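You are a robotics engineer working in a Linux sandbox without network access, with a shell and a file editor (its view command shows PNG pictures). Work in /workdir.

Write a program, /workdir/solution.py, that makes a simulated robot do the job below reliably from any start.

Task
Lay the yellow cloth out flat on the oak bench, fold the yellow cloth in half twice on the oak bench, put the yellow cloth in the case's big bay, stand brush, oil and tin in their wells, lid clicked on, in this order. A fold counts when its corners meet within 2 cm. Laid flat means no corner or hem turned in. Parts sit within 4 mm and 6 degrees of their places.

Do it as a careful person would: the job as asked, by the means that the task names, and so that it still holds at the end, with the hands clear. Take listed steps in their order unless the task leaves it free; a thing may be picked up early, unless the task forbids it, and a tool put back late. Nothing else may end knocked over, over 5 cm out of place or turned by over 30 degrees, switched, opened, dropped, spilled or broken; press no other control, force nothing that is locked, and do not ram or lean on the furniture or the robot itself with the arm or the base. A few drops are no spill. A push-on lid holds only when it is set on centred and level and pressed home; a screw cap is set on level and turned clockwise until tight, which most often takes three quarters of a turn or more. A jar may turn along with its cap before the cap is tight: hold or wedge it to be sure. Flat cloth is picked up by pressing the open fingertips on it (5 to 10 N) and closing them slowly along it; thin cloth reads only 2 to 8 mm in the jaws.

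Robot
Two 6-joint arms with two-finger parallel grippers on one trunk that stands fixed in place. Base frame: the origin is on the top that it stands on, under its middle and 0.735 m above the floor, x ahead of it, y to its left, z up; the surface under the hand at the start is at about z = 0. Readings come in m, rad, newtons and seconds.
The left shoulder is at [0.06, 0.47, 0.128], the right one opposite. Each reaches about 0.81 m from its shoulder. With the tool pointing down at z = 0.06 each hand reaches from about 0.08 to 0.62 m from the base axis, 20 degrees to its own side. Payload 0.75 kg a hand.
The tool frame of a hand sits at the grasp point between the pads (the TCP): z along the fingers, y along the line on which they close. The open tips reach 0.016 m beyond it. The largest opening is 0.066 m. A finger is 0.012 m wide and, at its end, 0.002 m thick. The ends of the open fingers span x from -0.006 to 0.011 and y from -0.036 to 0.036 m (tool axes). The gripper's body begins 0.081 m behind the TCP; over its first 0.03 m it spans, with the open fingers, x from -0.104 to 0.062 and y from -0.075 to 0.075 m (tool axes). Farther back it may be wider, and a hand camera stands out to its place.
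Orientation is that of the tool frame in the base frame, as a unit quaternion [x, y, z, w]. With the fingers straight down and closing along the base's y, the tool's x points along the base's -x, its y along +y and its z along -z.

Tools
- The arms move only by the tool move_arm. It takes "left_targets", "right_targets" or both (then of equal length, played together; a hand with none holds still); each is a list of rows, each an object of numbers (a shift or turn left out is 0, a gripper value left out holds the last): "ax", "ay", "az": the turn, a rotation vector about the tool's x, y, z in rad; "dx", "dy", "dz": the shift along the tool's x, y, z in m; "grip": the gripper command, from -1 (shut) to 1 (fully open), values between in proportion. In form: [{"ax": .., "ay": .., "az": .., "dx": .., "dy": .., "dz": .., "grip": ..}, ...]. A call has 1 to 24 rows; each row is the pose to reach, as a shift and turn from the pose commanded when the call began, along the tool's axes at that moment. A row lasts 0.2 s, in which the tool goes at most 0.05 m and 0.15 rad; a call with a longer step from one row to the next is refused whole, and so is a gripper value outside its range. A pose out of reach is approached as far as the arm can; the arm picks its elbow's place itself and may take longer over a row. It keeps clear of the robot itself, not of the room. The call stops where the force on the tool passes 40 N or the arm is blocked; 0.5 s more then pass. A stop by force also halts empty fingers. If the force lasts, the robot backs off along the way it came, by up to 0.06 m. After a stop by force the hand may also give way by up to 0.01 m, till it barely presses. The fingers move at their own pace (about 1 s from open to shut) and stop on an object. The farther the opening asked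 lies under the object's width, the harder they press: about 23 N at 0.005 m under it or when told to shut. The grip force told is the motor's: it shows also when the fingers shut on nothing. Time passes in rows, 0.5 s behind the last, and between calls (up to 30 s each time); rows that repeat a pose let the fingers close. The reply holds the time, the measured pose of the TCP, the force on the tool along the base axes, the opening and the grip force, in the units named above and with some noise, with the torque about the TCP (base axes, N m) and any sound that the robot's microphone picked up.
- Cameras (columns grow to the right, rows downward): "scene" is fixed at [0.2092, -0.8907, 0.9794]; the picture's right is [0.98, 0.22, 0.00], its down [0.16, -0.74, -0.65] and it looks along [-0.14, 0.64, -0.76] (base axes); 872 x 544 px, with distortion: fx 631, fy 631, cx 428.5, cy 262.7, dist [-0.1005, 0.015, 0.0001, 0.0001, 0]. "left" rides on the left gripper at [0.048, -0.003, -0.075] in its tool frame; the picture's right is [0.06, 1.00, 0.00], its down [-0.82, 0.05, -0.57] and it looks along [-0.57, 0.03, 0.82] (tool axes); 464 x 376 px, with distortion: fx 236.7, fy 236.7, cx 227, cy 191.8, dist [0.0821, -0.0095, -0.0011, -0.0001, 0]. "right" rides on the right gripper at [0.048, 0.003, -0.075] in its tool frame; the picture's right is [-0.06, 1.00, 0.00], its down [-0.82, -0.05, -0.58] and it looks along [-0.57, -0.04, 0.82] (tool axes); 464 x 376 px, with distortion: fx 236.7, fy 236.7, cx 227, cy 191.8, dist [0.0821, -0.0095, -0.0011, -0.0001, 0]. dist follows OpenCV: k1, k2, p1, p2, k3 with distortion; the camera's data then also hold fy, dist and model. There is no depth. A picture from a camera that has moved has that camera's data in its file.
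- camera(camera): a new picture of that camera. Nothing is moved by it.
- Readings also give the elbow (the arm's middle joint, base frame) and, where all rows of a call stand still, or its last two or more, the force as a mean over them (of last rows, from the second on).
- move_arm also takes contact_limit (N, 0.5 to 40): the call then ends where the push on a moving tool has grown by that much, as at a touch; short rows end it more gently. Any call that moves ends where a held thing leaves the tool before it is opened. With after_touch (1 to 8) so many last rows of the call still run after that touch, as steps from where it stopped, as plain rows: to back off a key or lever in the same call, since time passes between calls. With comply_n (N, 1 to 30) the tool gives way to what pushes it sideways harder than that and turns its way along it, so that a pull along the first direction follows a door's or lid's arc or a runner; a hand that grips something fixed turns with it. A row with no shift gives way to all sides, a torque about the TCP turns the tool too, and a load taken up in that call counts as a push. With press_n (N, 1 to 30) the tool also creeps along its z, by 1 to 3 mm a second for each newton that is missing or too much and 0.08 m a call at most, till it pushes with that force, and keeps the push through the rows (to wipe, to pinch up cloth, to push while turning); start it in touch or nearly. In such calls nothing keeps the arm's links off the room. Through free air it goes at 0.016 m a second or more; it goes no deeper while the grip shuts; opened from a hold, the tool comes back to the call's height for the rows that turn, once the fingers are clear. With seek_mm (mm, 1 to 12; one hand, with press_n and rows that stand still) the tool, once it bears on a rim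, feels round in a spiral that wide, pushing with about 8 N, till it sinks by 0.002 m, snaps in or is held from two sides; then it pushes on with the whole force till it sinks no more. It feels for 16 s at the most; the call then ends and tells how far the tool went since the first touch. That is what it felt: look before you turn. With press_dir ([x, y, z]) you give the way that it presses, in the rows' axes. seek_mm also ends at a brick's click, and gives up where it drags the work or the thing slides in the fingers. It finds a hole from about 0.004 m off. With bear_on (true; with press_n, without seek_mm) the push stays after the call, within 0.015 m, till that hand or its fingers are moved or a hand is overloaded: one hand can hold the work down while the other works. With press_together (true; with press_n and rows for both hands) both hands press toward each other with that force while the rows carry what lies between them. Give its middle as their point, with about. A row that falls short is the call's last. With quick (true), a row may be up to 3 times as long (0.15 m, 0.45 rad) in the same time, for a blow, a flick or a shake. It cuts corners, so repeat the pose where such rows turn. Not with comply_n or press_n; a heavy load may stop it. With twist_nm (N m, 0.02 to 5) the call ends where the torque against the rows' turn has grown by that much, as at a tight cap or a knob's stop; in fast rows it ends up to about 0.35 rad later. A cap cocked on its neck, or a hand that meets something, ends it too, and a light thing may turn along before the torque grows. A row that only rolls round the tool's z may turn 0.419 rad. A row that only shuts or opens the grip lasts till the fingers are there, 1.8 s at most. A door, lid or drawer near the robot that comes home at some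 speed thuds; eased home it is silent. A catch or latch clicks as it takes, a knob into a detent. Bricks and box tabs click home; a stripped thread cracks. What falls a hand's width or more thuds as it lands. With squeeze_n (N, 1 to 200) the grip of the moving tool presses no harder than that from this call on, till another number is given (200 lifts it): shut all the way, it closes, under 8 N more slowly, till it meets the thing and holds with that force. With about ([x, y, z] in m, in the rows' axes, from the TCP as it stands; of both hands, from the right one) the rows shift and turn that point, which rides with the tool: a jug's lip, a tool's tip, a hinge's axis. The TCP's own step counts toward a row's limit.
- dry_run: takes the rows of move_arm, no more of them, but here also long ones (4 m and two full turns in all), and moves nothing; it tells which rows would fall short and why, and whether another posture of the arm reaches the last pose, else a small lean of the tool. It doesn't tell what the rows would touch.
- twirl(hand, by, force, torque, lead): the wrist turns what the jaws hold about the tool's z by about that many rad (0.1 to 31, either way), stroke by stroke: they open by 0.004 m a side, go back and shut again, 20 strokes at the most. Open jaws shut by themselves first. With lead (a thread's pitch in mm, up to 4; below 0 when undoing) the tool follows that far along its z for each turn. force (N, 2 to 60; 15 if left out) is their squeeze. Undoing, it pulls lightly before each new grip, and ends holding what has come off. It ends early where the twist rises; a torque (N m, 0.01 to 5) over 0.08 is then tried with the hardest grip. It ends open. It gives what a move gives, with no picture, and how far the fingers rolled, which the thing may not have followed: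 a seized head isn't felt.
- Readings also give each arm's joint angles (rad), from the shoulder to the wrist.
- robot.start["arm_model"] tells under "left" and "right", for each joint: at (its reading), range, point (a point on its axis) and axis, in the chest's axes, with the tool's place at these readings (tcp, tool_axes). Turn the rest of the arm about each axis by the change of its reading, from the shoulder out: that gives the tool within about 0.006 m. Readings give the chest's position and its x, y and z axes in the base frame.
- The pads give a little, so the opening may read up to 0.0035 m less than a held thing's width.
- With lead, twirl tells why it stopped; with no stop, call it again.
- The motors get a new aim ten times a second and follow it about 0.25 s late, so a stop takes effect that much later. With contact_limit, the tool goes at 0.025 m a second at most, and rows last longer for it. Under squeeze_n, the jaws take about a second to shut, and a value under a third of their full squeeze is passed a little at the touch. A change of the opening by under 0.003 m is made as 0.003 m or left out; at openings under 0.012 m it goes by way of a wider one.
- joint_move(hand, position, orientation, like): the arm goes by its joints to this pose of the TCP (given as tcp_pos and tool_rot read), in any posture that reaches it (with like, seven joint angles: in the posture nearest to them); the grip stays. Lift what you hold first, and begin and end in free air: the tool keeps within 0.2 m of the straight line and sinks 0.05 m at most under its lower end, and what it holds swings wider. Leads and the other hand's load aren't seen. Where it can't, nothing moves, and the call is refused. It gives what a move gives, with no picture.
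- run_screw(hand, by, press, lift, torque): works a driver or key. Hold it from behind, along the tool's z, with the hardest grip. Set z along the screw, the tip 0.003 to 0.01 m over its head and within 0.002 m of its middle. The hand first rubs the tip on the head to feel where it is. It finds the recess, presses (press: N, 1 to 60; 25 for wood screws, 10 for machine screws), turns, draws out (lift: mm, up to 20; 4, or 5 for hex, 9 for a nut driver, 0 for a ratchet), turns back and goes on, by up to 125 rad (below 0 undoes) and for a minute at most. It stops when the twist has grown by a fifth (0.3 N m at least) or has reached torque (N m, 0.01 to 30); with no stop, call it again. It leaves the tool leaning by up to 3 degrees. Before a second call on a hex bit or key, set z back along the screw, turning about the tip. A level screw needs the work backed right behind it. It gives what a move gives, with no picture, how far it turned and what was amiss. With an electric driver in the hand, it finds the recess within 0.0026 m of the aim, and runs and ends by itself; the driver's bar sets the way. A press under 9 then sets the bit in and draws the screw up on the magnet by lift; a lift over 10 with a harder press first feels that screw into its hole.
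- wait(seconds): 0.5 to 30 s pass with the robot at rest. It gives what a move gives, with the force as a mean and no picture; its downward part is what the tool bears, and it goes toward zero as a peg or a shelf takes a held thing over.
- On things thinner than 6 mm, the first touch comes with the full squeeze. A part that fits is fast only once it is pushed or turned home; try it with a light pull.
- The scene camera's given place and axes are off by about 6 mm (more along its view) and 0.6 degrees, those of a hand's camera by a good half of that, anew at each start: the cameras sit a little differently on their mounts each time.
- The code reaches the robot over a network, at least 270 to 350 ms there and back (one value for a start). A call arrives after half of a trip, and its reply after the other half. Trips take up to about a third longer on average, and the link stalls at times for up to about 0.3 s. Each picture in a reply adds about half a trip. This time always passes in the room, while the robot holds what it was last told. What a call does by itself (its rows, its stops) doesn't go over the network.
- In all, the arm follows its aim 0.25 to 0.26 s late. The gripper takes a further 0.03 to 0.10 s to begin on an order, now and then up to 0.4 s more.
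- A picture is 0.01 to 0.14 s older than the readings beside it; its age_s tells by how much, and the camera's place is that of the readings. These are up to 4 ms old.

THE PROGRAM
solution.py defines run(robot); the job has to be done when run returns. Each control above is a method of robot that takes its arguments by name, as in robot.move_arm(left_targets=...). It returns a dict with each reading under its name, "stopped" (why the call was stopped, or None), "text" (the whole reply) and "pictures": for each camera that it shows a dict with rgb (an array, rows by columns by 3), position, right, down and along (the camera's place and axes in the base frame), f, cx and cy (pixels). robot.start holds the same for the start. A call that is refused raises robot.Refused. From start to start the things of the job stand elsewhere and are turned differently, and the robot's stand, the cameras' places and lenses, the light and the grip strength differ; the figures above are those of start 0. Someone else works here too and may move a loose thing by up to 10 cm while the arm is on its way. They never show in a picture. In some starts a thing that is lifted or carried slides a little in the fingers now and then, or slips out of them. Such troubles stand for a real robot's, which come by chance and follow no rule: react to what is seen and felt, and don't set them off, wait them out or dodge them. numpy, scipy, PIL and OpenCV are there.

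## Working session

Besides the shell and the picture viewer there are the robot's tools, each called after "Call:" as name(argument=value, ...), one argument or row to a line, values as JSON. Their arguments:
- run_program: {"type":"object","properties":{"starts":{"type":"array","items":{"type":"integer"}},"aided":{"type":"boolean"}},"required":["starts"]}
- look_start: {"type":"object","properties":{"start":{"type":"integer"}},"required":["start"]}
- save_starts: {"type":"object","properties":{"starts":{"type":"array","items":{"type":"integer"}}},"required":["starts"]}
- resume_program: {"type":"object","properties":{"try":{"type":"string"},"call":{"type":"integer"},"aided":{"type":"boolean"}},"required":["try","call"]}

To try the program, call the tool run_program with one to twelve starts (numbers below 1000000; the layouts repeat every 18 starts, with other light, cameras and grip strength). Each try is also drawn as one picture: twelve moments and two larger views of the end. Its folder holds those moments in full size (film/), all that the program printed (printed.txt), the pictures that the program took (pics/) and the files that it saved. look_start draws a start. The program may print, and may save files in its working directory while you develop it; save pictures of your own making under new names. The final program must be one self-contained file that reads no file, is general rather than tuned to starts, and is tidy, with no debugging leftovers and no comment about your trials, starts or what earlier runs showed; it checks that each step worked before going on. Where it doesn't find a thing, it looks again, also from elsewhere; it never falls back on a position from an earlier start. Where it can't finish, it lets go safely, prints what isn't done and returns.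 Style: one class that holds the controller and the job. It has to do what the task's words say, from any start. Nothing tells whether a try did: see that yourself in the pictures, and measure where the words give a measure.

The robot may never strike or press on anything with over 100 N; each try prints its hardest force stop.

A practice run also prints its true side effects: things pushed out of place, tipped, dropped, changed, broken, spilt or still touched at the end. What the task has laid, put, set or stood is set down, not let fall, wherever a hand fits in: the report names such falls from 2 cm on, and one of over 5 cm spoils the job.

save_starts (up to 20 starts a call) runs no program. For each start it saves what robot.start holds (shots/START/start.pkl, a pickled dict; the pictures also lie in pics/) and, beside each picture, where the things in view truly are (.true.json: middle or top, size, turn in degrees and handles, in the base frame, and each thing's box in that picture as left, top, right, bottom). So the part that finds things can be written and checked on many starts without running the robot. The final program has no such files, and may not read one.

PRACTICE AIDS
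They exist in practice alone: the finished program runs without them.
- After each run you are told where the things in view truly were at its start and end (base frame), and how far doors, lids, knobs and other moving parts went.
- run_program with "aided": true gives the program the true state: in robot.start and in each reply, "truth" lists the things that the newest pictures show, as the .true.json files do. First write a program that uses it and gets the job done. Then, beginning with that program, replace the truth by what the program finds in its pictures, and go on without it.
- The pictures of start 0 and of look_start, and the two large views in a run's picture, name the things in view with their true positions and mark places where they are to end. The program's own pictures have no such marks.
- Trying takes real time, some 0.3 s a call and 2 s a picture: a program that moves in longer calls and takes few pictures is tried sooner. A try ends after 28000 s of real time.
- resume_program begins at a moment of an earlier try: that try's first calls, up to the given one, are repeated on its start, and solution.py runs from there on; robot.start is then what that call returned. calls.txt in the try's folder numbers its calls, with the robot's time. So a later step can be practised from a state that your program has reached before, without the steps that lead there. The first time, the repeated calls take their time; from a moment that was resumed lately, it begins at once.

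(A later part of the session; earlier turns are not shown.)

```bash
cd /workdir/dev; cat parts/40_cloth_do.py
```

```text
    # ------------------------------------------------------------------ handling the cloth

    def press_way(self, hand):
        """The way to press, in the rows' axes, so that the soft arm pushes straight down."""
        arm = self.arms[hand]
        outward = unit(self.pose(hand)[0][:2] - SHOULDERS[hand])
        return (arm.command[1].T @ unit(at(-0.3 * outward, -1.0))).tolist()

    def holds_cloth(self, *hands):
        return all(0.0004 < self.opening(hand) < 0.02 for hand in hands)

    def plan_bite(self, hand, tip, sense, avoid=None, floor=0.0):
        """A pinch at a tip of the cloth's outline: one finger beside the cloth, the other on it; or None.

        The hand tilts about its closing line where it must.
        """
        waist = heading(tip.point - SHOULDERS[hand])
        yaw = waist + wrap(tip.inward + sense * np.pi / 2 - waist)
        for tilt in (0.0, 0.15, -0.15, 0.3, -0.3, 0.4, -0.4, 0.5, -0.5, 0.6, -0.6):
            bite = SimpleNamespace(**vars(tip), yaw=yaw, tilt=tilt)
            self.aim_bite(bite, bite.point, bite.layers)
            poses = [(at(xy, floor + z), bite.rotation) for xy, z in ((bite.spot, 0.0), (bite.spot, 0.05), (bite.grip, 0.0))]
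            if self.things_gap(*poses[0], bite.opening) > 0.005 and all(
                    self.slack(hand, *pose) > 0.05 and room_gap(*pose) > 0.012
                    and (avoid is None or hands_gap(pose, avoid) > 0.015) for pose in poses):
                return bite
        return None

    @staticmethod
    def aim_bite(bite, point, layers):
        """Set where the jaws come down and end, and how they roll as they close, so that the outer finger scrapes the bench."""
        bite.point = point
        bite.spot, bite.grip = (point + (share * bite.opening - bite.outside) * along(bite.inward) for share in (0.5, 1.0))
        bite.openings = np.linspace(bite.opening, 0.0, int(bite.opening / 0.006) + 1)
        rolls = (layers - 0.7) * PRESSED_LAYER / np.clip(bite.openings, 0.015, bite.opening - bite.outside - 0.006)
        bite.rotations = [hand_down(bite.yaw, bite.tilt * along(bite.yaw) + roll * (bite.outside > 0) * along(bite.inward))
                          for roll in rolls]
        bite.rotation = bite.rotations[0]

    def plan_bites(self, tips, senses):
        """Pinches for both hands (left, right), with a pose in which the left one waits for the right; or None."""
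        left, free = self.plan_bite("left", tips[0], senses[0]), self.plan_bite("right", tips[1], senses[1])
        if not left or not free:
            return None
        tip, toward = at(left.grip, 0.016), heading(tips[1].point - tips[0].point)
        best = None
        for lean, aside in [(0.0, 0.0), *product((0.35, 0.55, 0.75), (0.0, 0.6, -0.6, 1.1, -1.1))]:
            waiting = self.upright("left", tip, left.yaw, lean * along(toward + aside))
            clear = self.slack("left", tip, waiting) > 0.05 and min(room_gap(tip, waiting), self.things_gap(tip, waiting, 0.0)) > 0.01
            right = clear and self.plan_bite("right", tips[1], senses[1], (tip, waiting))
            cost = right and abs(left.tilt) + abs(right.tilt) + 0.2 * lean
            if right and (best is None or cost < best.cost):
                best = SimpleNamespace(left=left, right=right, waiting=waiting, cost=cost)
                if abs(right.tilt) <= abs(free.tilt):
                    break
        return best

    def sight_tip(self, hand, bite):
        """Where the hovering hand sees the tip that it is to pinch, or None."""
        view = self.look(hand)
        band = 0.018 if bite.pointed else 0.003
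        points = at(bite.point, 0.0) + grid((-0.03, 0.04), (-band, band + 0.0005), 0.001, LAYER) @ about_z(bite.inward).T
        yellow = sample(view.yellowness - view.redness, project(view, points)) > 0.34
        inside = np.flatnonzero(np.convolve(yellow.any(1), np.ones(8), "valid") == 8)
        if not len(inside):
            return None
        first = inside[0]
        if first == 0:
            return None if yellow[0].mean() > 0.5 else bite.point
        return points[first, int(round(np.nonzero(yellow[first:first + 3])[1].mean())), :2]

    def nip(self, hand, bite, floor=0.0):
        """Press the open fingertips down, close them toward the inner one and lift a little; says whether they hold cloth."""
        spot, rotation, opening = bite.spot, bite.rotation, bite.opening
        heights = (floor + 0.035, floor + 0.007 + PRESSED_LAYER * bite.layers)
        if self.go(hand, *[(at(spot, z), rotation, opening) for z in heights], step=0.008):
            return False
        position, axes = self.arms[hand].command
        rows = [(position + at((opening - now) / 2 * along(bite.inward), 0.0) - (turned - rotation) @ TIP,
                 turned @ rotation.T @ axes, now) for turned, now in zip(bite.rotations, bite.openings)]
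        if self.send({hand: rows[:1] * 4 + rows + rows[-1:] * 5}, press_n=8, press_dir=self.press_way(hand)):
            self.set_jaws([hand], [0.0] * 3)
        self.st(hand, 'closed')
        self.floor[hand] = self.pose(hand)[0][2] - floor - PRESSED_LAYER * bite.layers - 0.005 * abs(bite.tilt)
        self.go(hand, *[(at(bite.grip, floor + 0.02), rotation)] * 2)
        self.note("pinch", hand, bite.point, "yaw", round(bite.yaw, 2), "tilt", bite.tilt, self.holds_cloth(hand), self.opening(hand))
        if self.holds_cloth(hand):
            return True
        self.set_jaws([hand], [0.02] * 2)
        return False

    def pinch(self, hand, bite):
        """Look at a tip of the cloth from close above and take it, in up to three ways."""
        for again, extra in enumerate((0.0, -1.0, 1.5)):
            if self.travel(hand, at(bite.spot, 0.0) - 0.06 * bite.rotation[:, 2], bite.rotation, OPEN,
                           height=0.04 if again else 0.09):
                return False
            point = self.sight_tip(hand, bite)
            self.note("sighted", hand, None if point is None else ((point - bite.point) * 1000).round())
            if point is None:
                return False
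            bite.opening += 0.004 * bool(again)
            self.aim_bite(bite, point, bite.layers + extra)
            if self.nip(hand, bite):
                return True
        return False

    def take(self, bites):
        """Pinch with the left hand and then with the right; if either fails, both let go."""
        self.make_room("right", (at(bites.left.spot, 0.05), bites.left.rotation))
        for hand, bite in zip(HANDS, (bites.left, bites.right)):
            if not self.pinch(hand, bite):
                self.missed.append(bite.point)
                self.let_go(hand)
                if hand == "right":
                    self.set_down("left")
                return False
            if hand == "left":
                self.go("left", (at(bite.grip, 0.016), bites.waiting))
        return True

    def hang(self, bites, middle, span, yaws):
        """Lift the pinched cloth until it hangs from both hands, side by side over `middle`."""
        left, right = bites.left.grip, bites.right.grip
        start, angle, apart = (left + right) / 2, heading(left - right), norm(left - right)
        first = {"left": bites.left.yaw, "right": bites.right.yaw}
        self.move_pair(*[self.pair(start + share * (middle - start), apart + share * (span - apart), z,
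                                   {hand: first[hand] + share * (yaws[hand] - first[hand]) for hand in HANDS},
                                   angle + share * wrap(np.pi / 2 - angle))
                         for share, z in ((0.0, 0.05), (0.1, 0.13), (0.35, 0.22), (0.7, 0.3), (1.0, 0.34))], step=0.03)

    def set_down(self, *hands):
        """Lower these hands to the bench and let the cloth go."""
        self.move({hand: [(at(self.pose(hand)[0], 0.012), self.pose(hand)[1])] for hand in hands}, step=0.02)
        self.let_go(*hands)

    def let_go(self, *hands, rise=0.08):
        """Open the jaws a little where they are and draw the hands back."""
        self.set_jaws(hands, [min(OPEN, max(self.opening(hand) for hand in hands) + 0.014)] * 2)
        poses = {hand: self.pose(hand) for hand in hands}
        self.move({hand: [(tip - 0.025 * rotation[:, 2] + z * UP, rotation) for z in (0.005, rise)]
                   for hand, (tip, rotation) in poses.items()}, step=0.015)

    def smooth(self, hand, pin, yaw, way, z, first, last):
        """Press the fingertips down and open the jaws, so that one finger pins the cloth while the other draws it out that way.

        They come down from height `z`, with the pinning one at `pin`, and open from `first` to `last`.
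        """
        tip = at(pin + first / 2 * way, z)
        rotation = self.upright(hand, tip, yaw, SMOOTH_ROLL * way)
        if first:
            self.go(hand, (at(tip, self.pose(hand)[0][2]), rotation, first), (tip + 0.012 * UP, rotation, first), step=0.015)
        self.go(hand, (tip, rotation), step=0.008)
        position, axes = self.arms[hand].command
        openings = np.r_[[first] * 4, np.linspace(max(first + 0.006, 0.012), last, int((last - first) / 0.006)), last, last]
        self.send({hand: [(position + at((opening - first) / 2 * way, 0.0), axes, opening) for opening in openings]},
                  press_n=5, press_dir=self.press_way(hand))
        self.st(hand, 'smoothed')
        self.go(hand, *[(at(self.pose(hand)[0], z + rise), rotation) for rise in (0.015, 0.032 if first else 0.016)], step=0.015)

    def let_go_flat(self, outward, layers, spots=CORNER_SPOTS, floor=0.0, drawn=False):
        """Let go of flaps that are to fall {hand: outward}, and press out the arches which the pinches leave behind them.

        The inner fingers stay where they are as the jaws open. `spots` are how far outward the shut fingertips then press.
        """
        grips = {hand: self.pose(hand) for hand in outward}

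        def visit(stops, **options):
            ways = {hand: [] for hand in grips}
            for hand, (out, z, opening) in product(grips, stops):
                tip = at(grips[hand][0][:2] + out * outward[hand], floor + self.floor[hand] + z)
                ways[hand].append((tip, self.reachable(hand, tip, grips[hand][1]), opening))
            self.move(ways, **options)

        stack = LAYER * layers
        if drawn:
            for hand, (tip, rotation) in grips.items():
                way = unit(rotation[:2, 1]) * np.sign(rotation[:2, 1] @ outward[hand])
                self.smooth(hand, tip[:2], heading(-rotation[:, 0]), way, stack + 0.005, 0.0, 0.03)
        else:
            visit([(out, stack + 0.009, opening) for out, opening in ((0.002, 0.012), (0.008, 0.018), (0.013, 0.024), (0.014, 0.024))], step=0.01)
        self.C("opened")
        visit([(0.02, stack + 0.02, 0.024), (0.036, stack + 0.024, 0.024), (0.03, 0.055, 0.024)], step=0.008)
        self.C("released")
        visit([(spots[0], 0.055, 0.0)] * 2)
        for spot in spots:
            visit([(spot, z, 0.0) for z in (stack + 0.018, stack + 0.006, stack / 2 - 0.002, stack / 2 - 0.002, stack + 0.018)],
                  step=0.008, free=False)
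            self.C("ironed")
        visit([(spots[-1], 0.07, 0.02)])
        [self.pic(hand, 'ironed') for hand in grips if layers > 1]

    def pair(self, middle, span, z, yaws, angle=np.pi / 2, lean=(0.0, 0.0), splay=0.0):
        """Poses of both hands, `span` apart with the left one toward `angle`, leaning apart by `splay` as nearly as they can."""
        best = (-np.inf, None)
        for apart, both in product(sorted(np.arange(0.0, 0.75, 0.07), key=lambda value: abs(value - splay)), (0.0, 0.1, 0.2, 0.3)):
            poses = {}
            for hand, side in zip(HANDS, (1, -1)):
                tip = at(middle + side * span / 2 * along(angle), z)
                poses[hand] = (tip, self.upright(hand, tip, yaws[hand], lean - (both + side * apart) * along(angle)))
            gap = min(hands_gap(*poses.values()) - 0.025, *(room_gap(*pose) - 0.015 for pose in poses.values()))
            best = max(best, (gap - 0.01 * apart, poses), key=lambda entry: entry[0])
            if gap > 0:
                return poses
        return best[1]

    def move_pair(self, *pairs, **options):
        return self.move({hand: [pair[hand] for pair in pairs] for hand in HANDS}, **options)

    # ------------------------------------------------------------------ laying the cloth flat

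    def fetch(self, cloth):
        """Pinch the cloth wherever one hand gets at it, and lay it down in the middle of the bench."""
        cells = np.argwhere(cv2.erode(cloth.mask, disc(25)) if cloth.area > 0.015 else cloth.mask)
        for point in map_points(self.chance.permutation(cells)[:60]):
            hand = "left" if point[1] > 0.0 else "right"
            local = (at(point, 0.0) - at(self.case, 0.0)) @ about_z(self.case[2])
            in_bay = (np.abs(local - BAY_MIDDLE)[:2] < BAY_HALF - 0.03).all()
            tip = cloth_tip(point, heading(cloth.middle - point), layers=2)
            tip.opening, tip.outside = 0.055, -0.001
            bites = [self.plan_bite(hand, tip, sense, floor=0.011 * in_bay) for sense in (1, -1)]
            bite = next((bite for bite in bites if bite), None)
            if bite and (in_bay or not self.ground(at(point, 0.0))):
                break
        else:
            raise Unfinished("the cloth lies where the hands cannot take it")
        self.park(other(hand))
        self.travel(hand, at(bite.spot, 0.08), bite.rotation, OPEN)
        if self.nip(hand, bite, 0.007 * in_bay):
            away = unit(CLOTH_SPOT - bite.grip if norm(CLOTH_SPOT - bite.grip) > 0.1 else [-1.0, 0.0])
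            tips = [at(bite.grip, 0.15), at((bite.grip + CLOTH_SPOT) / 2 - 0.05 * away, 0.3)] + [
                at(CLOTH_SPOT + ahead * away, z) for ahead, z in ((-0.07, 0.3), (0.0, 0.18), (0.06, 0.07), (0.09, 0.025))]
            self.go(hand, *[(tip, self.upright(hand, tip, bite.yaw)) for tip in tips], step=0.025)
        self.let_go(hand)
        self.last_round = SimpleNamespace(points=[], edge=False, area=0.0)

    def plan_stroke(self, k, stroke):
        """How one hand pins the cloth while a finger of the other strokes out over corner `k`; or None."""
        corners, plans = self.cloth.box.corners, []
        hand = "left" if corners[k][1] > self.cloth.middle[1] else "right"
        holder, waist = other(hand), heading(corners[k] - SHOULDERS[hand])
        for step, sense, lean, (pin_lean, pin_yaw) in product((1, -1), (1, -1), (0.35, 0.2, 0.1), PINS):
            hem, inward = corners[k] - corners[(k + step) % 4], unit(corners[(k - step) % 4] - corners[k])
            spot, *points = [at(corners[k] + ahead * unit(hem) + aside * inward, 0.0) for ahead, aside in stroke]
            out = unit(points[-1] - points[0])[:2]
            pin = (spot, self.upright(holder, spot, heading(spot[:2] - SHOULDERS[holder]) + pin_yaw, pin_lean * out))
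            rotation = self.upright(hand, at(corners[k], 0.06), waist + wrap(heading(out) + sense * np.pi / 2 - waist), lean * out)
            jaws = 0.014 * rotation[:, 1] * np.sign(rotation[:2, 1] @ out)
            path = [(point + jaws, rotation) for point in points]
            gap = min(0.02, self.slack(holder, *pin) / 5, room_gap(*pin), 3 * self.things_gap(*pin, 0.0),
                      *(min(self.slack(hand, *pose) / 5, room_gap(*pose), hands_gap(pose, pin), 3 * self.things_gap(*pose, 0.028))
                        for pose in path))
            if gap > 0.01 and jaws[2] > 0.001 and norm(hem) > 0.015 - stroke[0][0]:
                plans.append(SimpleNamespace(hand=hand, pin=pin, path=path,
                                             rating=gap + 2 * jaws[2] - 0.003 * pin_lean + 0.002 * self.chance.random()))
        return max(plans, key=lambda plan: plan.rating, default=None)

    def stroke_corners(self, corners, stroke):
        """Stroke these corners of the cloth's outline flat; says whether the hands could get at any."""
        plans = [plan for plan in (self.plan_stroke(k, stroke) for k in corners) if plan]
        self.note("STROKES", len(corners), [(plan.hand, round(plan.rating, 3)) for plan in plans])
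        for plan in plans:
            self.stroke(plan)
        return bool(plans)

    def stroke(self, plan):
        """Stroke a pleat, an arch or a flap that lies on top out of a corner."""
        hand, holder = plan.hand, other(plan.hand)
        (spot, pinning), (start, rotation) = plan.pin, plan.path[0]
        self.make_room(hand, plan.pin)
        self.travel(holder, spot + 0.04 * UP, pinning, 0.0, height=0.08)
        self.go(holder, (spot + 0.008 * UP, pinning), step=0.008)
        self.set_jaws([holder], [0.0] * 6, press_n=12, press_dir=self.press_way(holder), bear_on=True)
        self.travel(hand, start + 0.045 * UP, rotation, 0.028, height=0.08)
        self.pic(hand, 'before'); self.C('before')
        self.go(hand, (start + 0.01 * UP, rotation), step=0.008)
        tips = [plan.path[0][0]] * 3 + [tip for a, b in zip(plan.path, plan.path[1:]) for tip in np.linspace(a[0], b[0], 5)[1:]]
        position, axes = self.arms[hand].command
        self.send({hand: [(position + tip - start, axes, 0.028) for tip in tips]}, press_n=3, press_dir=self.press_way(hand))
        self.st(hand, f'stroked, wanted {plan.path[-1][0]}'); self.C('stroked')
        self.go(hand, *[(at(tip, z), rotation) for tip, z in ((self.pose(hand)[0], 0.03), (plan.path[1][0], 0.07))], step=0.015)
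        self.pic(hand, 'after')
        self.go(holder, (spot + 0.07 * UP, pinning, 0.02), step=0.015)
        self.C('after')

    def plan_spread(self, tips, middle):
        """How the hands take these two tips (left, right) and turn to lay the cloth by them, or None."""
        across = tips[0].point - tips[1].point
        side = np.sign(cross(middle - tips[1].point, across))
        swing = wrap(np.pi / 2 - heading(across))
        plans = []
        for senses in product((1, -1), repeat=2):
            bites = self.plan_bites(tips, senses)
            if bites:
                yaws = {hand: bite.yaw + swing + np.clip(wrap(heading([side, -sign]) - bite.inward - swing), -0.9, 0.9)
                        for hand, bite, sign in zip(HANDS, (bites.left, bites.right), (1, -1))}
                roll = max(abs(yaws["left"] + 1), abs(yaws["right"] - 1))
                if roll < 2.45:
                    plans.append(SimpleNamespace(bites=bites, yaws=yaws, side=side, tips=tips,
                                                 cost=0.6 * bites.cost + 0.1 * roll + 0.5 * max(0, abs(swing) - 1.3)))
        return min(plans, key=lambda plan: plan.cost, default=None)

    def choose_spread(self, cloth, stalled):
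        """The best two tips to spread the cloth by: like corners, an edge's length apart and on one side of it."""
        last = self.last_round
        gained = cloth.area > last.area + 0.012
        tips = self.cloth_tips(cloth)
        for tip in tips:
            if (stalled or cloth.area < 0.085) and any(norm(tip.point - point) < 0.05 for point in last.points):
                tip.score += -1.5 if not gained else 0.1 if last.edge else -0.5
            tip.score += 0.2 * self.chance.random() - sum(norm(tip.point - point) < 0.03 for point in self.missed[-4:])
        rated = []
        for two in combinations(tips, 2):
            two = sorted(two, key=lambda tip: -tip.point[1])
            across = two[0].point - two[1].point
            offsets = cross(unit(across), cloth.outline - two[1].point)
            beyond = min(offsets.max(), -offsets.min())
            if norm(across) > 0.12:
                rated.append((two[0].score + two[1].score - 10 * beyond
                              - 5 * max(0, 0.29 - norm(across)) - 30 * max(0, norm(across) - 0.33), two))
        plans = []
        for rating, two in sorted(rated, key=lambda entry: -entry[0]):
            if plans and rating < max(score for score, _ in plans):
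                break
            for order in (two, two[::-1]):
                plan = self.plan_spread(order, cloth.middle) if order[0].point[1] > order[1].point[1] - 0.08 else None
                if plan:
                    plans.append((rating - plan.cost, plan))
        return max(plans, key=lambda entry: entry[0], default=(0, None))[1]

    def stretch(self, middle, span, z, yaws):
        """Draw the hands apart until the soft arms lag because the cloth is taut; returns the taut length."""
        least = 0.003
        while span < 0.335 and self.holds_cloth(*HANDS):
            span += 0.012
            self.move_pair(self.pair(middle, span, z, yaws), step=0.004, free=False)
            lag = span - norm(self.pose("left")[0] - self.pose("right")[0])
            least = min(least, max(lag, 0.0))
            if lag - least > 0.006:
                return span - 1.8 * lag
        return span

    def spread(self, cloth, plan):
        """Take two tips, lift the cloth, stretch it and lay it down while drawing it along the bench."""
        if not self.take(plan.bites):
            return
        span = min(norm(plan.bites.left.grip - plan.bites.right.grip), 0.27)
        middle = CLOTH_SPOT + [0.06 * plan.side, 0.0]
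        self.hang(plan.bites, middle, span, plan.yaws)
        span = self.stretch(middle, span, 0.34, plan.yaws)
        self.C(f"span {span:.3f} {self.opening('left')} {self.opening('right')}")
        y = CLOTH_SPOT[1] + max(0.0, span - 0.28) / 2
        stages = LAY_NEAR if plan.side > 0 else LAY_FAR
        holding = [hand for hand in HANDS if self.holds_cloth(hand)]
        if len(holding) == 1:
            hand, = holding
            self.park(other(hand))
            tips = [np.array([x, y, z]) for x, z in stages]
            self.go(hand, *[(tip, self.upright(hand, tip, plan.yaws[hand])) for tip in tips], step=0.025)
        elif holding:
            self.move_pair(*[self.pair(np.array([x, y]), span, z, plan.yaws, lean=np.array([2.5 * max(0, x - 0.48), 0.0]))
                             for x, z in stages], step=0.02)
        edge = self.holds_cloth(*HANDS) and 0.245 < span < 0.305
        self.missed = []
        self.last_round = SimpleNamespace(points=[self.pose(hand)[0][:2] for hand in holding], edge=edge, area=cloth.area)
        if edge:
            self.let_go_flat({hand: unit([-plan.side, side]) for hand, side in zip(HANDS, (1, -1))}, 1)
        else:
            self.let_go(*(holding or HANDS))

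    def lay_flat(self):
        """Spread the cloth until it lies flat where the hands can fold it; says whether it does."""
        best, stalls = 0.0, 0
        for _ in range(ROUNDS):
            for again in (False, True):
                cloth = self.cloth
                if cloth.box is None or cloth.area < (0.084 if stalls else 0.091) or (again and cloth.folds == 0):
                    break
                if not self.stroke_corners([k for k in np.argsort(-cloth.box.blunt)[:2] if cloth.box.blunt[k] > 0.011], HEM_STROKE):
                    break
                self.survey_cloth(CLOTH_SPOT)
            cloth = self.cloth
            if cloth.folds == 0 and self.plan_first_fold(cloth.box):
                return True
            on_bench = self.ground(np.c_[cloth.outline, np.zeros(len(cloth.outline))]).mean() < 0.3 * CASE_BLOCK
            plan = on_bench and stalls < 4 and self.choose_spread(cloth, stalls > 0)
            if plan:
                self.spread(cloth, plan)
            else:
                self.fetch(cloth)
            self.survey_cloth(CLOTH_SPOT)
            best = max(best, cloth.area) if plan else 0.0
            stalls = stalls + 1 if self.cloth.area < best + 0.003 else 0
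        return False
```

```bash
cd /workdir/dev; cat parts/45_fold.py
```

```text
    # ------------------------------------------------------------------ folding

    def plan_first_fold(self, box):
        """How the hands take the two far corners of the flat cloth, or None."""
        ends = [box.tips[np.argmax(box.tips @ [1, side])] for side in (1, -1)]
        inward = heading(ends[0] - ends[1]) + np.pi / 2
        plans = [(0.8 * (left + right), self.plan_bites([cloth_tip(ends[0], inward + np.pi / 4 + left),
                                                         cloth_tip(ends[1], inward - np.pi / 4 - right)], (1, -1)))
                 for left, right in product((0.0, 0.25, 0.5), repeat=2)]
        return min((plan for plan in plans if plan[1]), key=lambda plan: plan[0] + plan[1].cost, default=(0, None))[1]

    def corner_ahead(self, view, side):
        """The left (`side` 1) or right (-1) corner of the half that has been laid on the bench, or None."""
        cloth = self.map_cloth([view], LAYER)
        if cloth is None or (cloth.outline[:, 0] > TURNING_POINT[0] + 0.1).sum() < 30:
            return None
        k = np.where(cloth.outline[:, 0] > TURNING_POINT[0] + 0.1, cloth.outline @ [1.0, side], -np.inf).argmax()
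        ring = project(view, edge_ring(at(cloth.outline[k], LAYER), 0.006, 12)[0])
        seen = in_picture(view, ring).all() and sample(view.robot, ring).max() < 0.5
        self.note("corner", view.camera, side, cloth.outline[k], seen, tip_angles(cloth.outline, 14)[k].round(2))
        return cloth.outline[k] if seen and tip_angles(cloth.outline, 20)[k] < 2.6 else None

    def lay_lower_half(self, yaws):
        """Draw the hanging cloth backwards over the bench; returns its trailing corners if they lie well."""
        looking = {"left": -1.35, "right": 1.35}
        self.move_pair(*[self.pair(TURNING_POINT + [x, 0.0], FOLD_SPAN, z,
                                   {hand: yaws[hand] + share * (looking[hand] - yaws[hand]) for hand in HANDS},
                                   lean=np.array([0.2 * share, 0.0])) for x, z, share in LOWER_HALF], step=0.02)
        self.call("wait", seconds=0.5)
        views = [self.look(hand) for hand in HANDS]
        self.gaps('half')
        sighted = [[self.corner_ahead(view, side) for view in views[::side]] for side in (1, -1)]
        for left, right in product(*sighted):
            if left is not None and right is not None and abs(norm(left - right) - 0.305) < 0.025:
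                return np.array([left, right])
        return None

    def take_to_fold(self, planner, folds):
        """Take the cloth as planned, looking at it anew after a miss; returns the pinches, or None."""
        for _ in range(3):
            bites = planner(self.cloth.box)
            if bites is None or self.take(bites):
                return bites
            if not self.survey_cloth(None, folds):
                break
        return None

    def first_fold(self):
        """Hang the cloth from an edge, lay its lower half down backwards and its upper half forwards onto it.

        Says whether it then lies neatly folded.
        """
        bites = self.take_to_fold(self.plan_first_fold, 0)
        if bites is None:
            return False
        self.C("taken")
        swing = wrap(np.pi / 2 - heading(bites.left.grip - bites.right.grip))
        yaws = {"left": bites.left.yaw + swing, "right": bites.right.yaw + swing}
        self.hang(bites, TURNING_POINT + [0.3, 0.0], FOLD_SPAN, yaws)
        for tries_left in (2, 1, 0):
            corners = self.lay_lower_half(yaws)
            if corners is not None or not tries_left or not self.holds_cloth(*HANDS):
                break
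            self.move_pair(*[self.pair(TURNING_POINT + [x, 0.0], FOLD_SPAN, z, yaws) for x, z in ((0.12, 0.28), (0.25, 0.35))])
        if corners is None or not self.holds_cloth(*HANDS):
            self.move_pair(self.pair(TURNING_POINT, FOLD_SPAN, 0.012, yaws), step=0.02)
            self.let_go(*HANDS)
            return False
        angle = heading(corners[0] - corners[1])
        forward, left = along(angle - np.pi / 2), along(angle)
        start = TURNING_POINT + [0.035, 0.0]
        target = corners.mean(0) - FIRST_INSET * forward
        turned = {hand: yaw + angle - np.pi / 2 for hand, yaw in yaws.items()}
        self.move_pair(*[self.pair(start + share * (target - start), FOLD_SPAN, z, turned,
                                   np.pi / 2 + min(1, 2 * share) * (angle - np.pi / 2))
                         for share, z in ((0.35, 0.125), (0.6, 0.1), (0.82, 0.06), (0.96, 0.033), (1.01, 0.022))], step=0.02)
        self.move_pair(self.pair(target, FOLD_SPAN, 0.012, turned, angle), step=0.01)
        self.gaps('down'); self.st('left'); self.st('right')
        self.let_go_flat({"left": unit(forward + left), "right": unit(forward - left)}, 2, drawn=True)
        self.gaps('folded')
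        if not self.survey_cloth(corners.mean(0) - 0.08 * forward, 1):
            return False
        off = TURNING_POINT[1] - self.cloth.middle[1]
        if not self.plan_second_fold(self.cloth.box):
            off = min(off, -0.016)
        if abs(off) < 0.015:
            return True
        way = np.sign(off) * left
        self.shove("left" if off > 0 else "right", self.cloth.middle + 0.11 * way, 1.1 * abs(off) * way)
        return self.survey_cloth(self.cloth.middle + abs(off) * way, 1)

    def plan_second_fold(self, box):
        """How the hands take the left end of the strip, at its open corners and at its fold; or None."""
        taken, goals = ([np.argmax(box.corners @ [side, end]) for side in (1, -1)] for end in (1, -1))
        forward = heading(box.corners[goals].mean(0) - box.corners[taken].mean(0))
        if norm(box.corners[goals[0]] - box.corners[taken[0]]) < 0.28:
            return None
        plans = [(0.8 * (abs(left) + 0.3 * abs(right)),
                  self.plan_bites([cloth_tip(box.tips[taken[0]], forward - np.pi / 4 + left, 2, opening=0.05),
                                   cloth_tip(box.tips[taken[1]], forward + np.pi / 4 + right, 2)], (1, sense)))
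                 for left, right, sense in product((0.0, 0.2), (0.0, 0.15, 0.3, 0.45), (1, -1))]
        bites = min((plan for plan in plans if plan[1]), key=lambda plan: plan[0] + plan[1].cost, default=(0, None))[1]
        if bites:
            bites.goal, bites.forward = box.corners[goals[0]], forward
            self.note("PLAN", [(round(b.yaw, 2), b.tilt, round(b.inward - forward, 2)) for b in (bites.left, bites.right)])
        return bites

    def shift_between(self, before, after, corner):
        """How far a corner of the cloth has moved from one view to the next."""
        spots, shifts = around(at(corner, 2 * LAYER), 0.03, 0.003), around(np.zeros(3), 0.025, 0.001)
        first, last = (ramp(sample(view.yellowness - view.redness, project(view, points)), 0.15, 0.55)
                       for view, points in ((before, spots), (after, spots + shifts[:, None])))
        misfits = ((last - first) ** 2).mean(1)
        self.note("shift", shifts[misfits.argmin(), :2], misfits.min().round(4), first.mean().round(2))
        return shifts[misfits.argmin(), :2] * (misfits.min() < 0.03 and first.mean() > 0.1)

    def second_fold(self):
        """Carry the strip's left end over to its right end and lay it down there; says whether it then lies folded.

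        The end turns over on the way, so the jaws turn to let it trail from their other side.
        """
        bites = self.take_to_fold(self.plan_second_fold, 1)
        if bites is None:
            return False
        self.C("taken")
        before = self.look("scene")
        forward, across = along(bites.forward), along(bites.forward + np.pi / 2)
        start, span = (bites.left.grip + bites.right.grip) / 2, norm(bites.left.grip - bites.right.grip) + 0.013

        def carry(middle, z, share, lean=0.0, splay=0.0):
            yaws = {hand: bite.yaw - share * (wrap(bite.inward - bites.forward) + side * np.pi / 4)
                    for hand, bite, side in zip(HANDS, (bites.left, bites.right), (-1, 1))}
            self.move_pair(self.pair(middle, span, z, yaws, heading(across), lean * forward, splay), step=0.013)

        carry(start + 0.02 * forward, 0.035, 0.0)
        carry(start + 0.06 * forward, 0.075, 0.2)
        end = bites.goal - SECOND_INSET[0] * forward - (SECOND_INSET[1] + span / 2) * across
        for short, *stop in FOLD_ARC[:4]:
            carry(end - short * forward, *stop)
        end = end + self.shift_between(before, self.look("scene"), bites.goal)
        for short, *stop in FOLD_ARC[4:]:
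            carry(end - short * forward, *stop)
        self.settle(*HANDS, within=0.0015, tries=2)
        self.gaps('down'); self.st('left'); self.st('right'); self.pic('left', 'down')
        ways = {}
        for hand, outward in (("left", unit(forward + across)), ("right", unit(forward - across))):
            tip, rotation = self.pose(hand)
            ways[hand] = [(at(tip[:2] + out * outward, z + self.floor[hand]), rotation, opening) for out, z, opening in UNROLL]
        self.move(ways, step=0.008)
        self.gaps('folded'); self.pic('left', 'opened'); self.pic('right', 'opened')
        self.survey_cloth(end - 0.04 * forward, 2)
        return self.cloth.box is not None and self.cloth.area < 0.034

    def make_ready(self):
        """Turn the second fold toward the case and stroke the open corners flat; says whether the cloth then lies neatly folded."""
        corner = self.cloth.box.corners[np.argmax(self.cloth.box.corners @ [1, -1])]
        self.smooth_toward(corner, unit(corner - self.cloth.middle), (0.11, 0.06))
        spin = wrap(self.case[2] + np.pi / 2 - self.edge_toward(np.pi / 2)[1])
        self.shove("right", self.cloth.middle + np.clip((PACKET_SPOT - self.cloth.middle) / 2, -0.025, 0.025), np.zeros(2), spin)
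        self.survey_cloth(PACKET_SPOT, 2)
        if self.cloth.box is not None:
            self.stroke_corners([np.argmax(self.cloth.box.corners @ way) for way in ([-1, 1],)], CROSS_STROKE)
            self.corner_pics()
        return self.survey_cloth(self.cloth.middle, 2)

    def smooth_toward(self, corner, way, distances, floor=0.0):
        """Smooth the folded cloth out toward its open corners, pinning it at these distances from them."""
        hand, waist = "right", heading(corner - SHOULDERS["right"])
        yaw = min((waist + wrap(heading(way) + side * np.pi / 2 - waist) for side in (1, -1)), key=lambda yaw: abs(yaw - waist))
        above = at(corner - distances[0] * way, floor + 0.05)
        self.park(other(hand))
        self.travel(hand, above, self.upright(hand, above, yaw), 0.012, height=0.07)
        for distance in distances:
            self.smooth(hand, corner - distance * way, yaw, way, floor + 0.013, 0.012, 0.064)
            self.gaps('smooth')

    def shove(self, hand, spot, shift, spin=0.0):
        """Press the open fingertips on the folded cloth, and draw or turn it on the bench."""
        rotation = self.upright(hand, at(spot + shift, 0.05), heading(spot - SHOULDERS[hand]) - spin / 2)
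        self.park(other(hand))
        self.travel(hand, at(spot, 0.05), rotation, 0.06, height=0.08)
        self.go(hand, (at(spot, 0.012), rotation), step=0.008)
        for _ in range(2):
            position, axes = self.arms[hand].command
            self.send({hand: [(position + at(share * shift, 0.0), axes @ about_z(-share * spin), 0.06)
                              for share in np.r_[0, 0, 0, np.linspace(0, 0.5, 13 if spin else 5), 0.5]]},
                      press_n=4, press_dir=self.press_way(hand))
            self.st(hand, 'shoved')
        tip, rotation = self.pose(hand)
        self.go(hand, (at(tip, 0.07), rotation), step=0.015)
        self.gaps('slid')

    def edge_toward(self, angle):
        """The middle of the folded cloth's edge that faces this way most nearly, and the way inward from it."""
        far, near = (self.cloth.box.corners[np.argmax(self.cloth.box.corners @ along(angle + side * np.pi / 4))] for side in (1, -1))
        return (far + near) / 2, heading(far - near) + np.pi / 2

    def stow(self):
        """Draw the cloth by its second fold over the case's wall into the bay; says whether it then lies there.

        A pinch at that fold takes all layers along, as one at an open edge does not.
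        """
        hand = "right"
        self.park(other(hand))
        self.find_case()
        for _ in range(4):
            middle, inward = self.edge_toward(-np.pi / 2)
            bite = self.plan_bite(hand, cloth_tip(middle, inward, layers=4.5, pointed=False, opening=0.048), -1)
            if bite is None:
                shift = PACKET_SPOT - self.cloth.middle
                self.shove(hand, self.cloth.middle + 0.04 * unit(shift), shift)
            elif self.pinch(hand, bite):
                break
            else:
                self.let_go(hand)
            if not self.survey_cloth(None, 2):
                return False
        else:
            return False
        self.go(hand, (at(bite.grip + 0.015 * along(inward), 0.055), bite.rotation), step=0.015)
        self.gaps('raised'); self.pic(hand, 'raised')
        start, goal = bite.grip, self.from_case(BAY_MIDDLE + [0.0, -0.058, 0.0])[:2]
        swing = wrap(self.case[2] + np.pi / 2 - inward)
        tips = [(at(start + [min(1, 2 * share), share] * (goal - start), z), min(1, 2 * share))
                for share, z in ((0.1, 0.06), (0.5, 0.06), (0.75, 0.055), (0.92, 0.04), (1.0, 0.024))]
        self.go(hand, *[(tip, self.upright(hand, tip, bite.yaw + share * swing)) for tip, share in tips], step=0.012)
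        self.gaps('in')
        self.let_go_flat({hand: along(inward + swing + np.pi)}, 4, (0.0, 0.012), CASE_FLOOR)
        self.gaps('bay')
        self.smooth_toward(self.from_case(BAY_MIDDLE + [-0.077, 0.077, 0.0])[:2], along(self.case[2] + 0.75 * np.pi),
                           (0.175, 0.125, 0.075), CASE_FLOOR)
        return self.lies_in_bay()

    def lies_in_bay(self):
        """Look whether the cloth lies folded between the bay's walls."""
        cloth = self.map_cloth([self.find_case()], 0.012)
        if cloth is None:
            return False
        local = (cloth.outline - self.case[:2]) @ about_z(self.case[2])[:2, :2]
        box = self.fit_box(cloth)
        self.state_log(cloth, box, self.count_folds(cloth, box), 'bay')
        self.note("bay margin", (BAY_HALF - np.abs(local - BAY_MIDDLE[:2]).max(0)))
        return (np.abs(local - BAY_MIDDLE[:2]) < BAY_HALF).all() and self.count_folds(cloth, box) == 2

    def pack_cloth(self):
        """Lay the cloth flat, fold it twice and put it in the bay, starting over where a step has gone wrong."""
        for attempt in range(ATTEMPTS):
            self.last_attempt = attempt == ATTEMPTS - 1
            self.survey_cloth()
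            if attempt and self.cloth.area < 0.06:
                self.fetch(self.cloth)
                self.survey_cloth(CLOTH_SPOT)
            if self.lay_flat() and self.first_fold() and self.second_fold() and self.make_ready() and self.stow():
                return
        raise Unfinished("the cloth could not be laid flat, folded and put in the bay")
```

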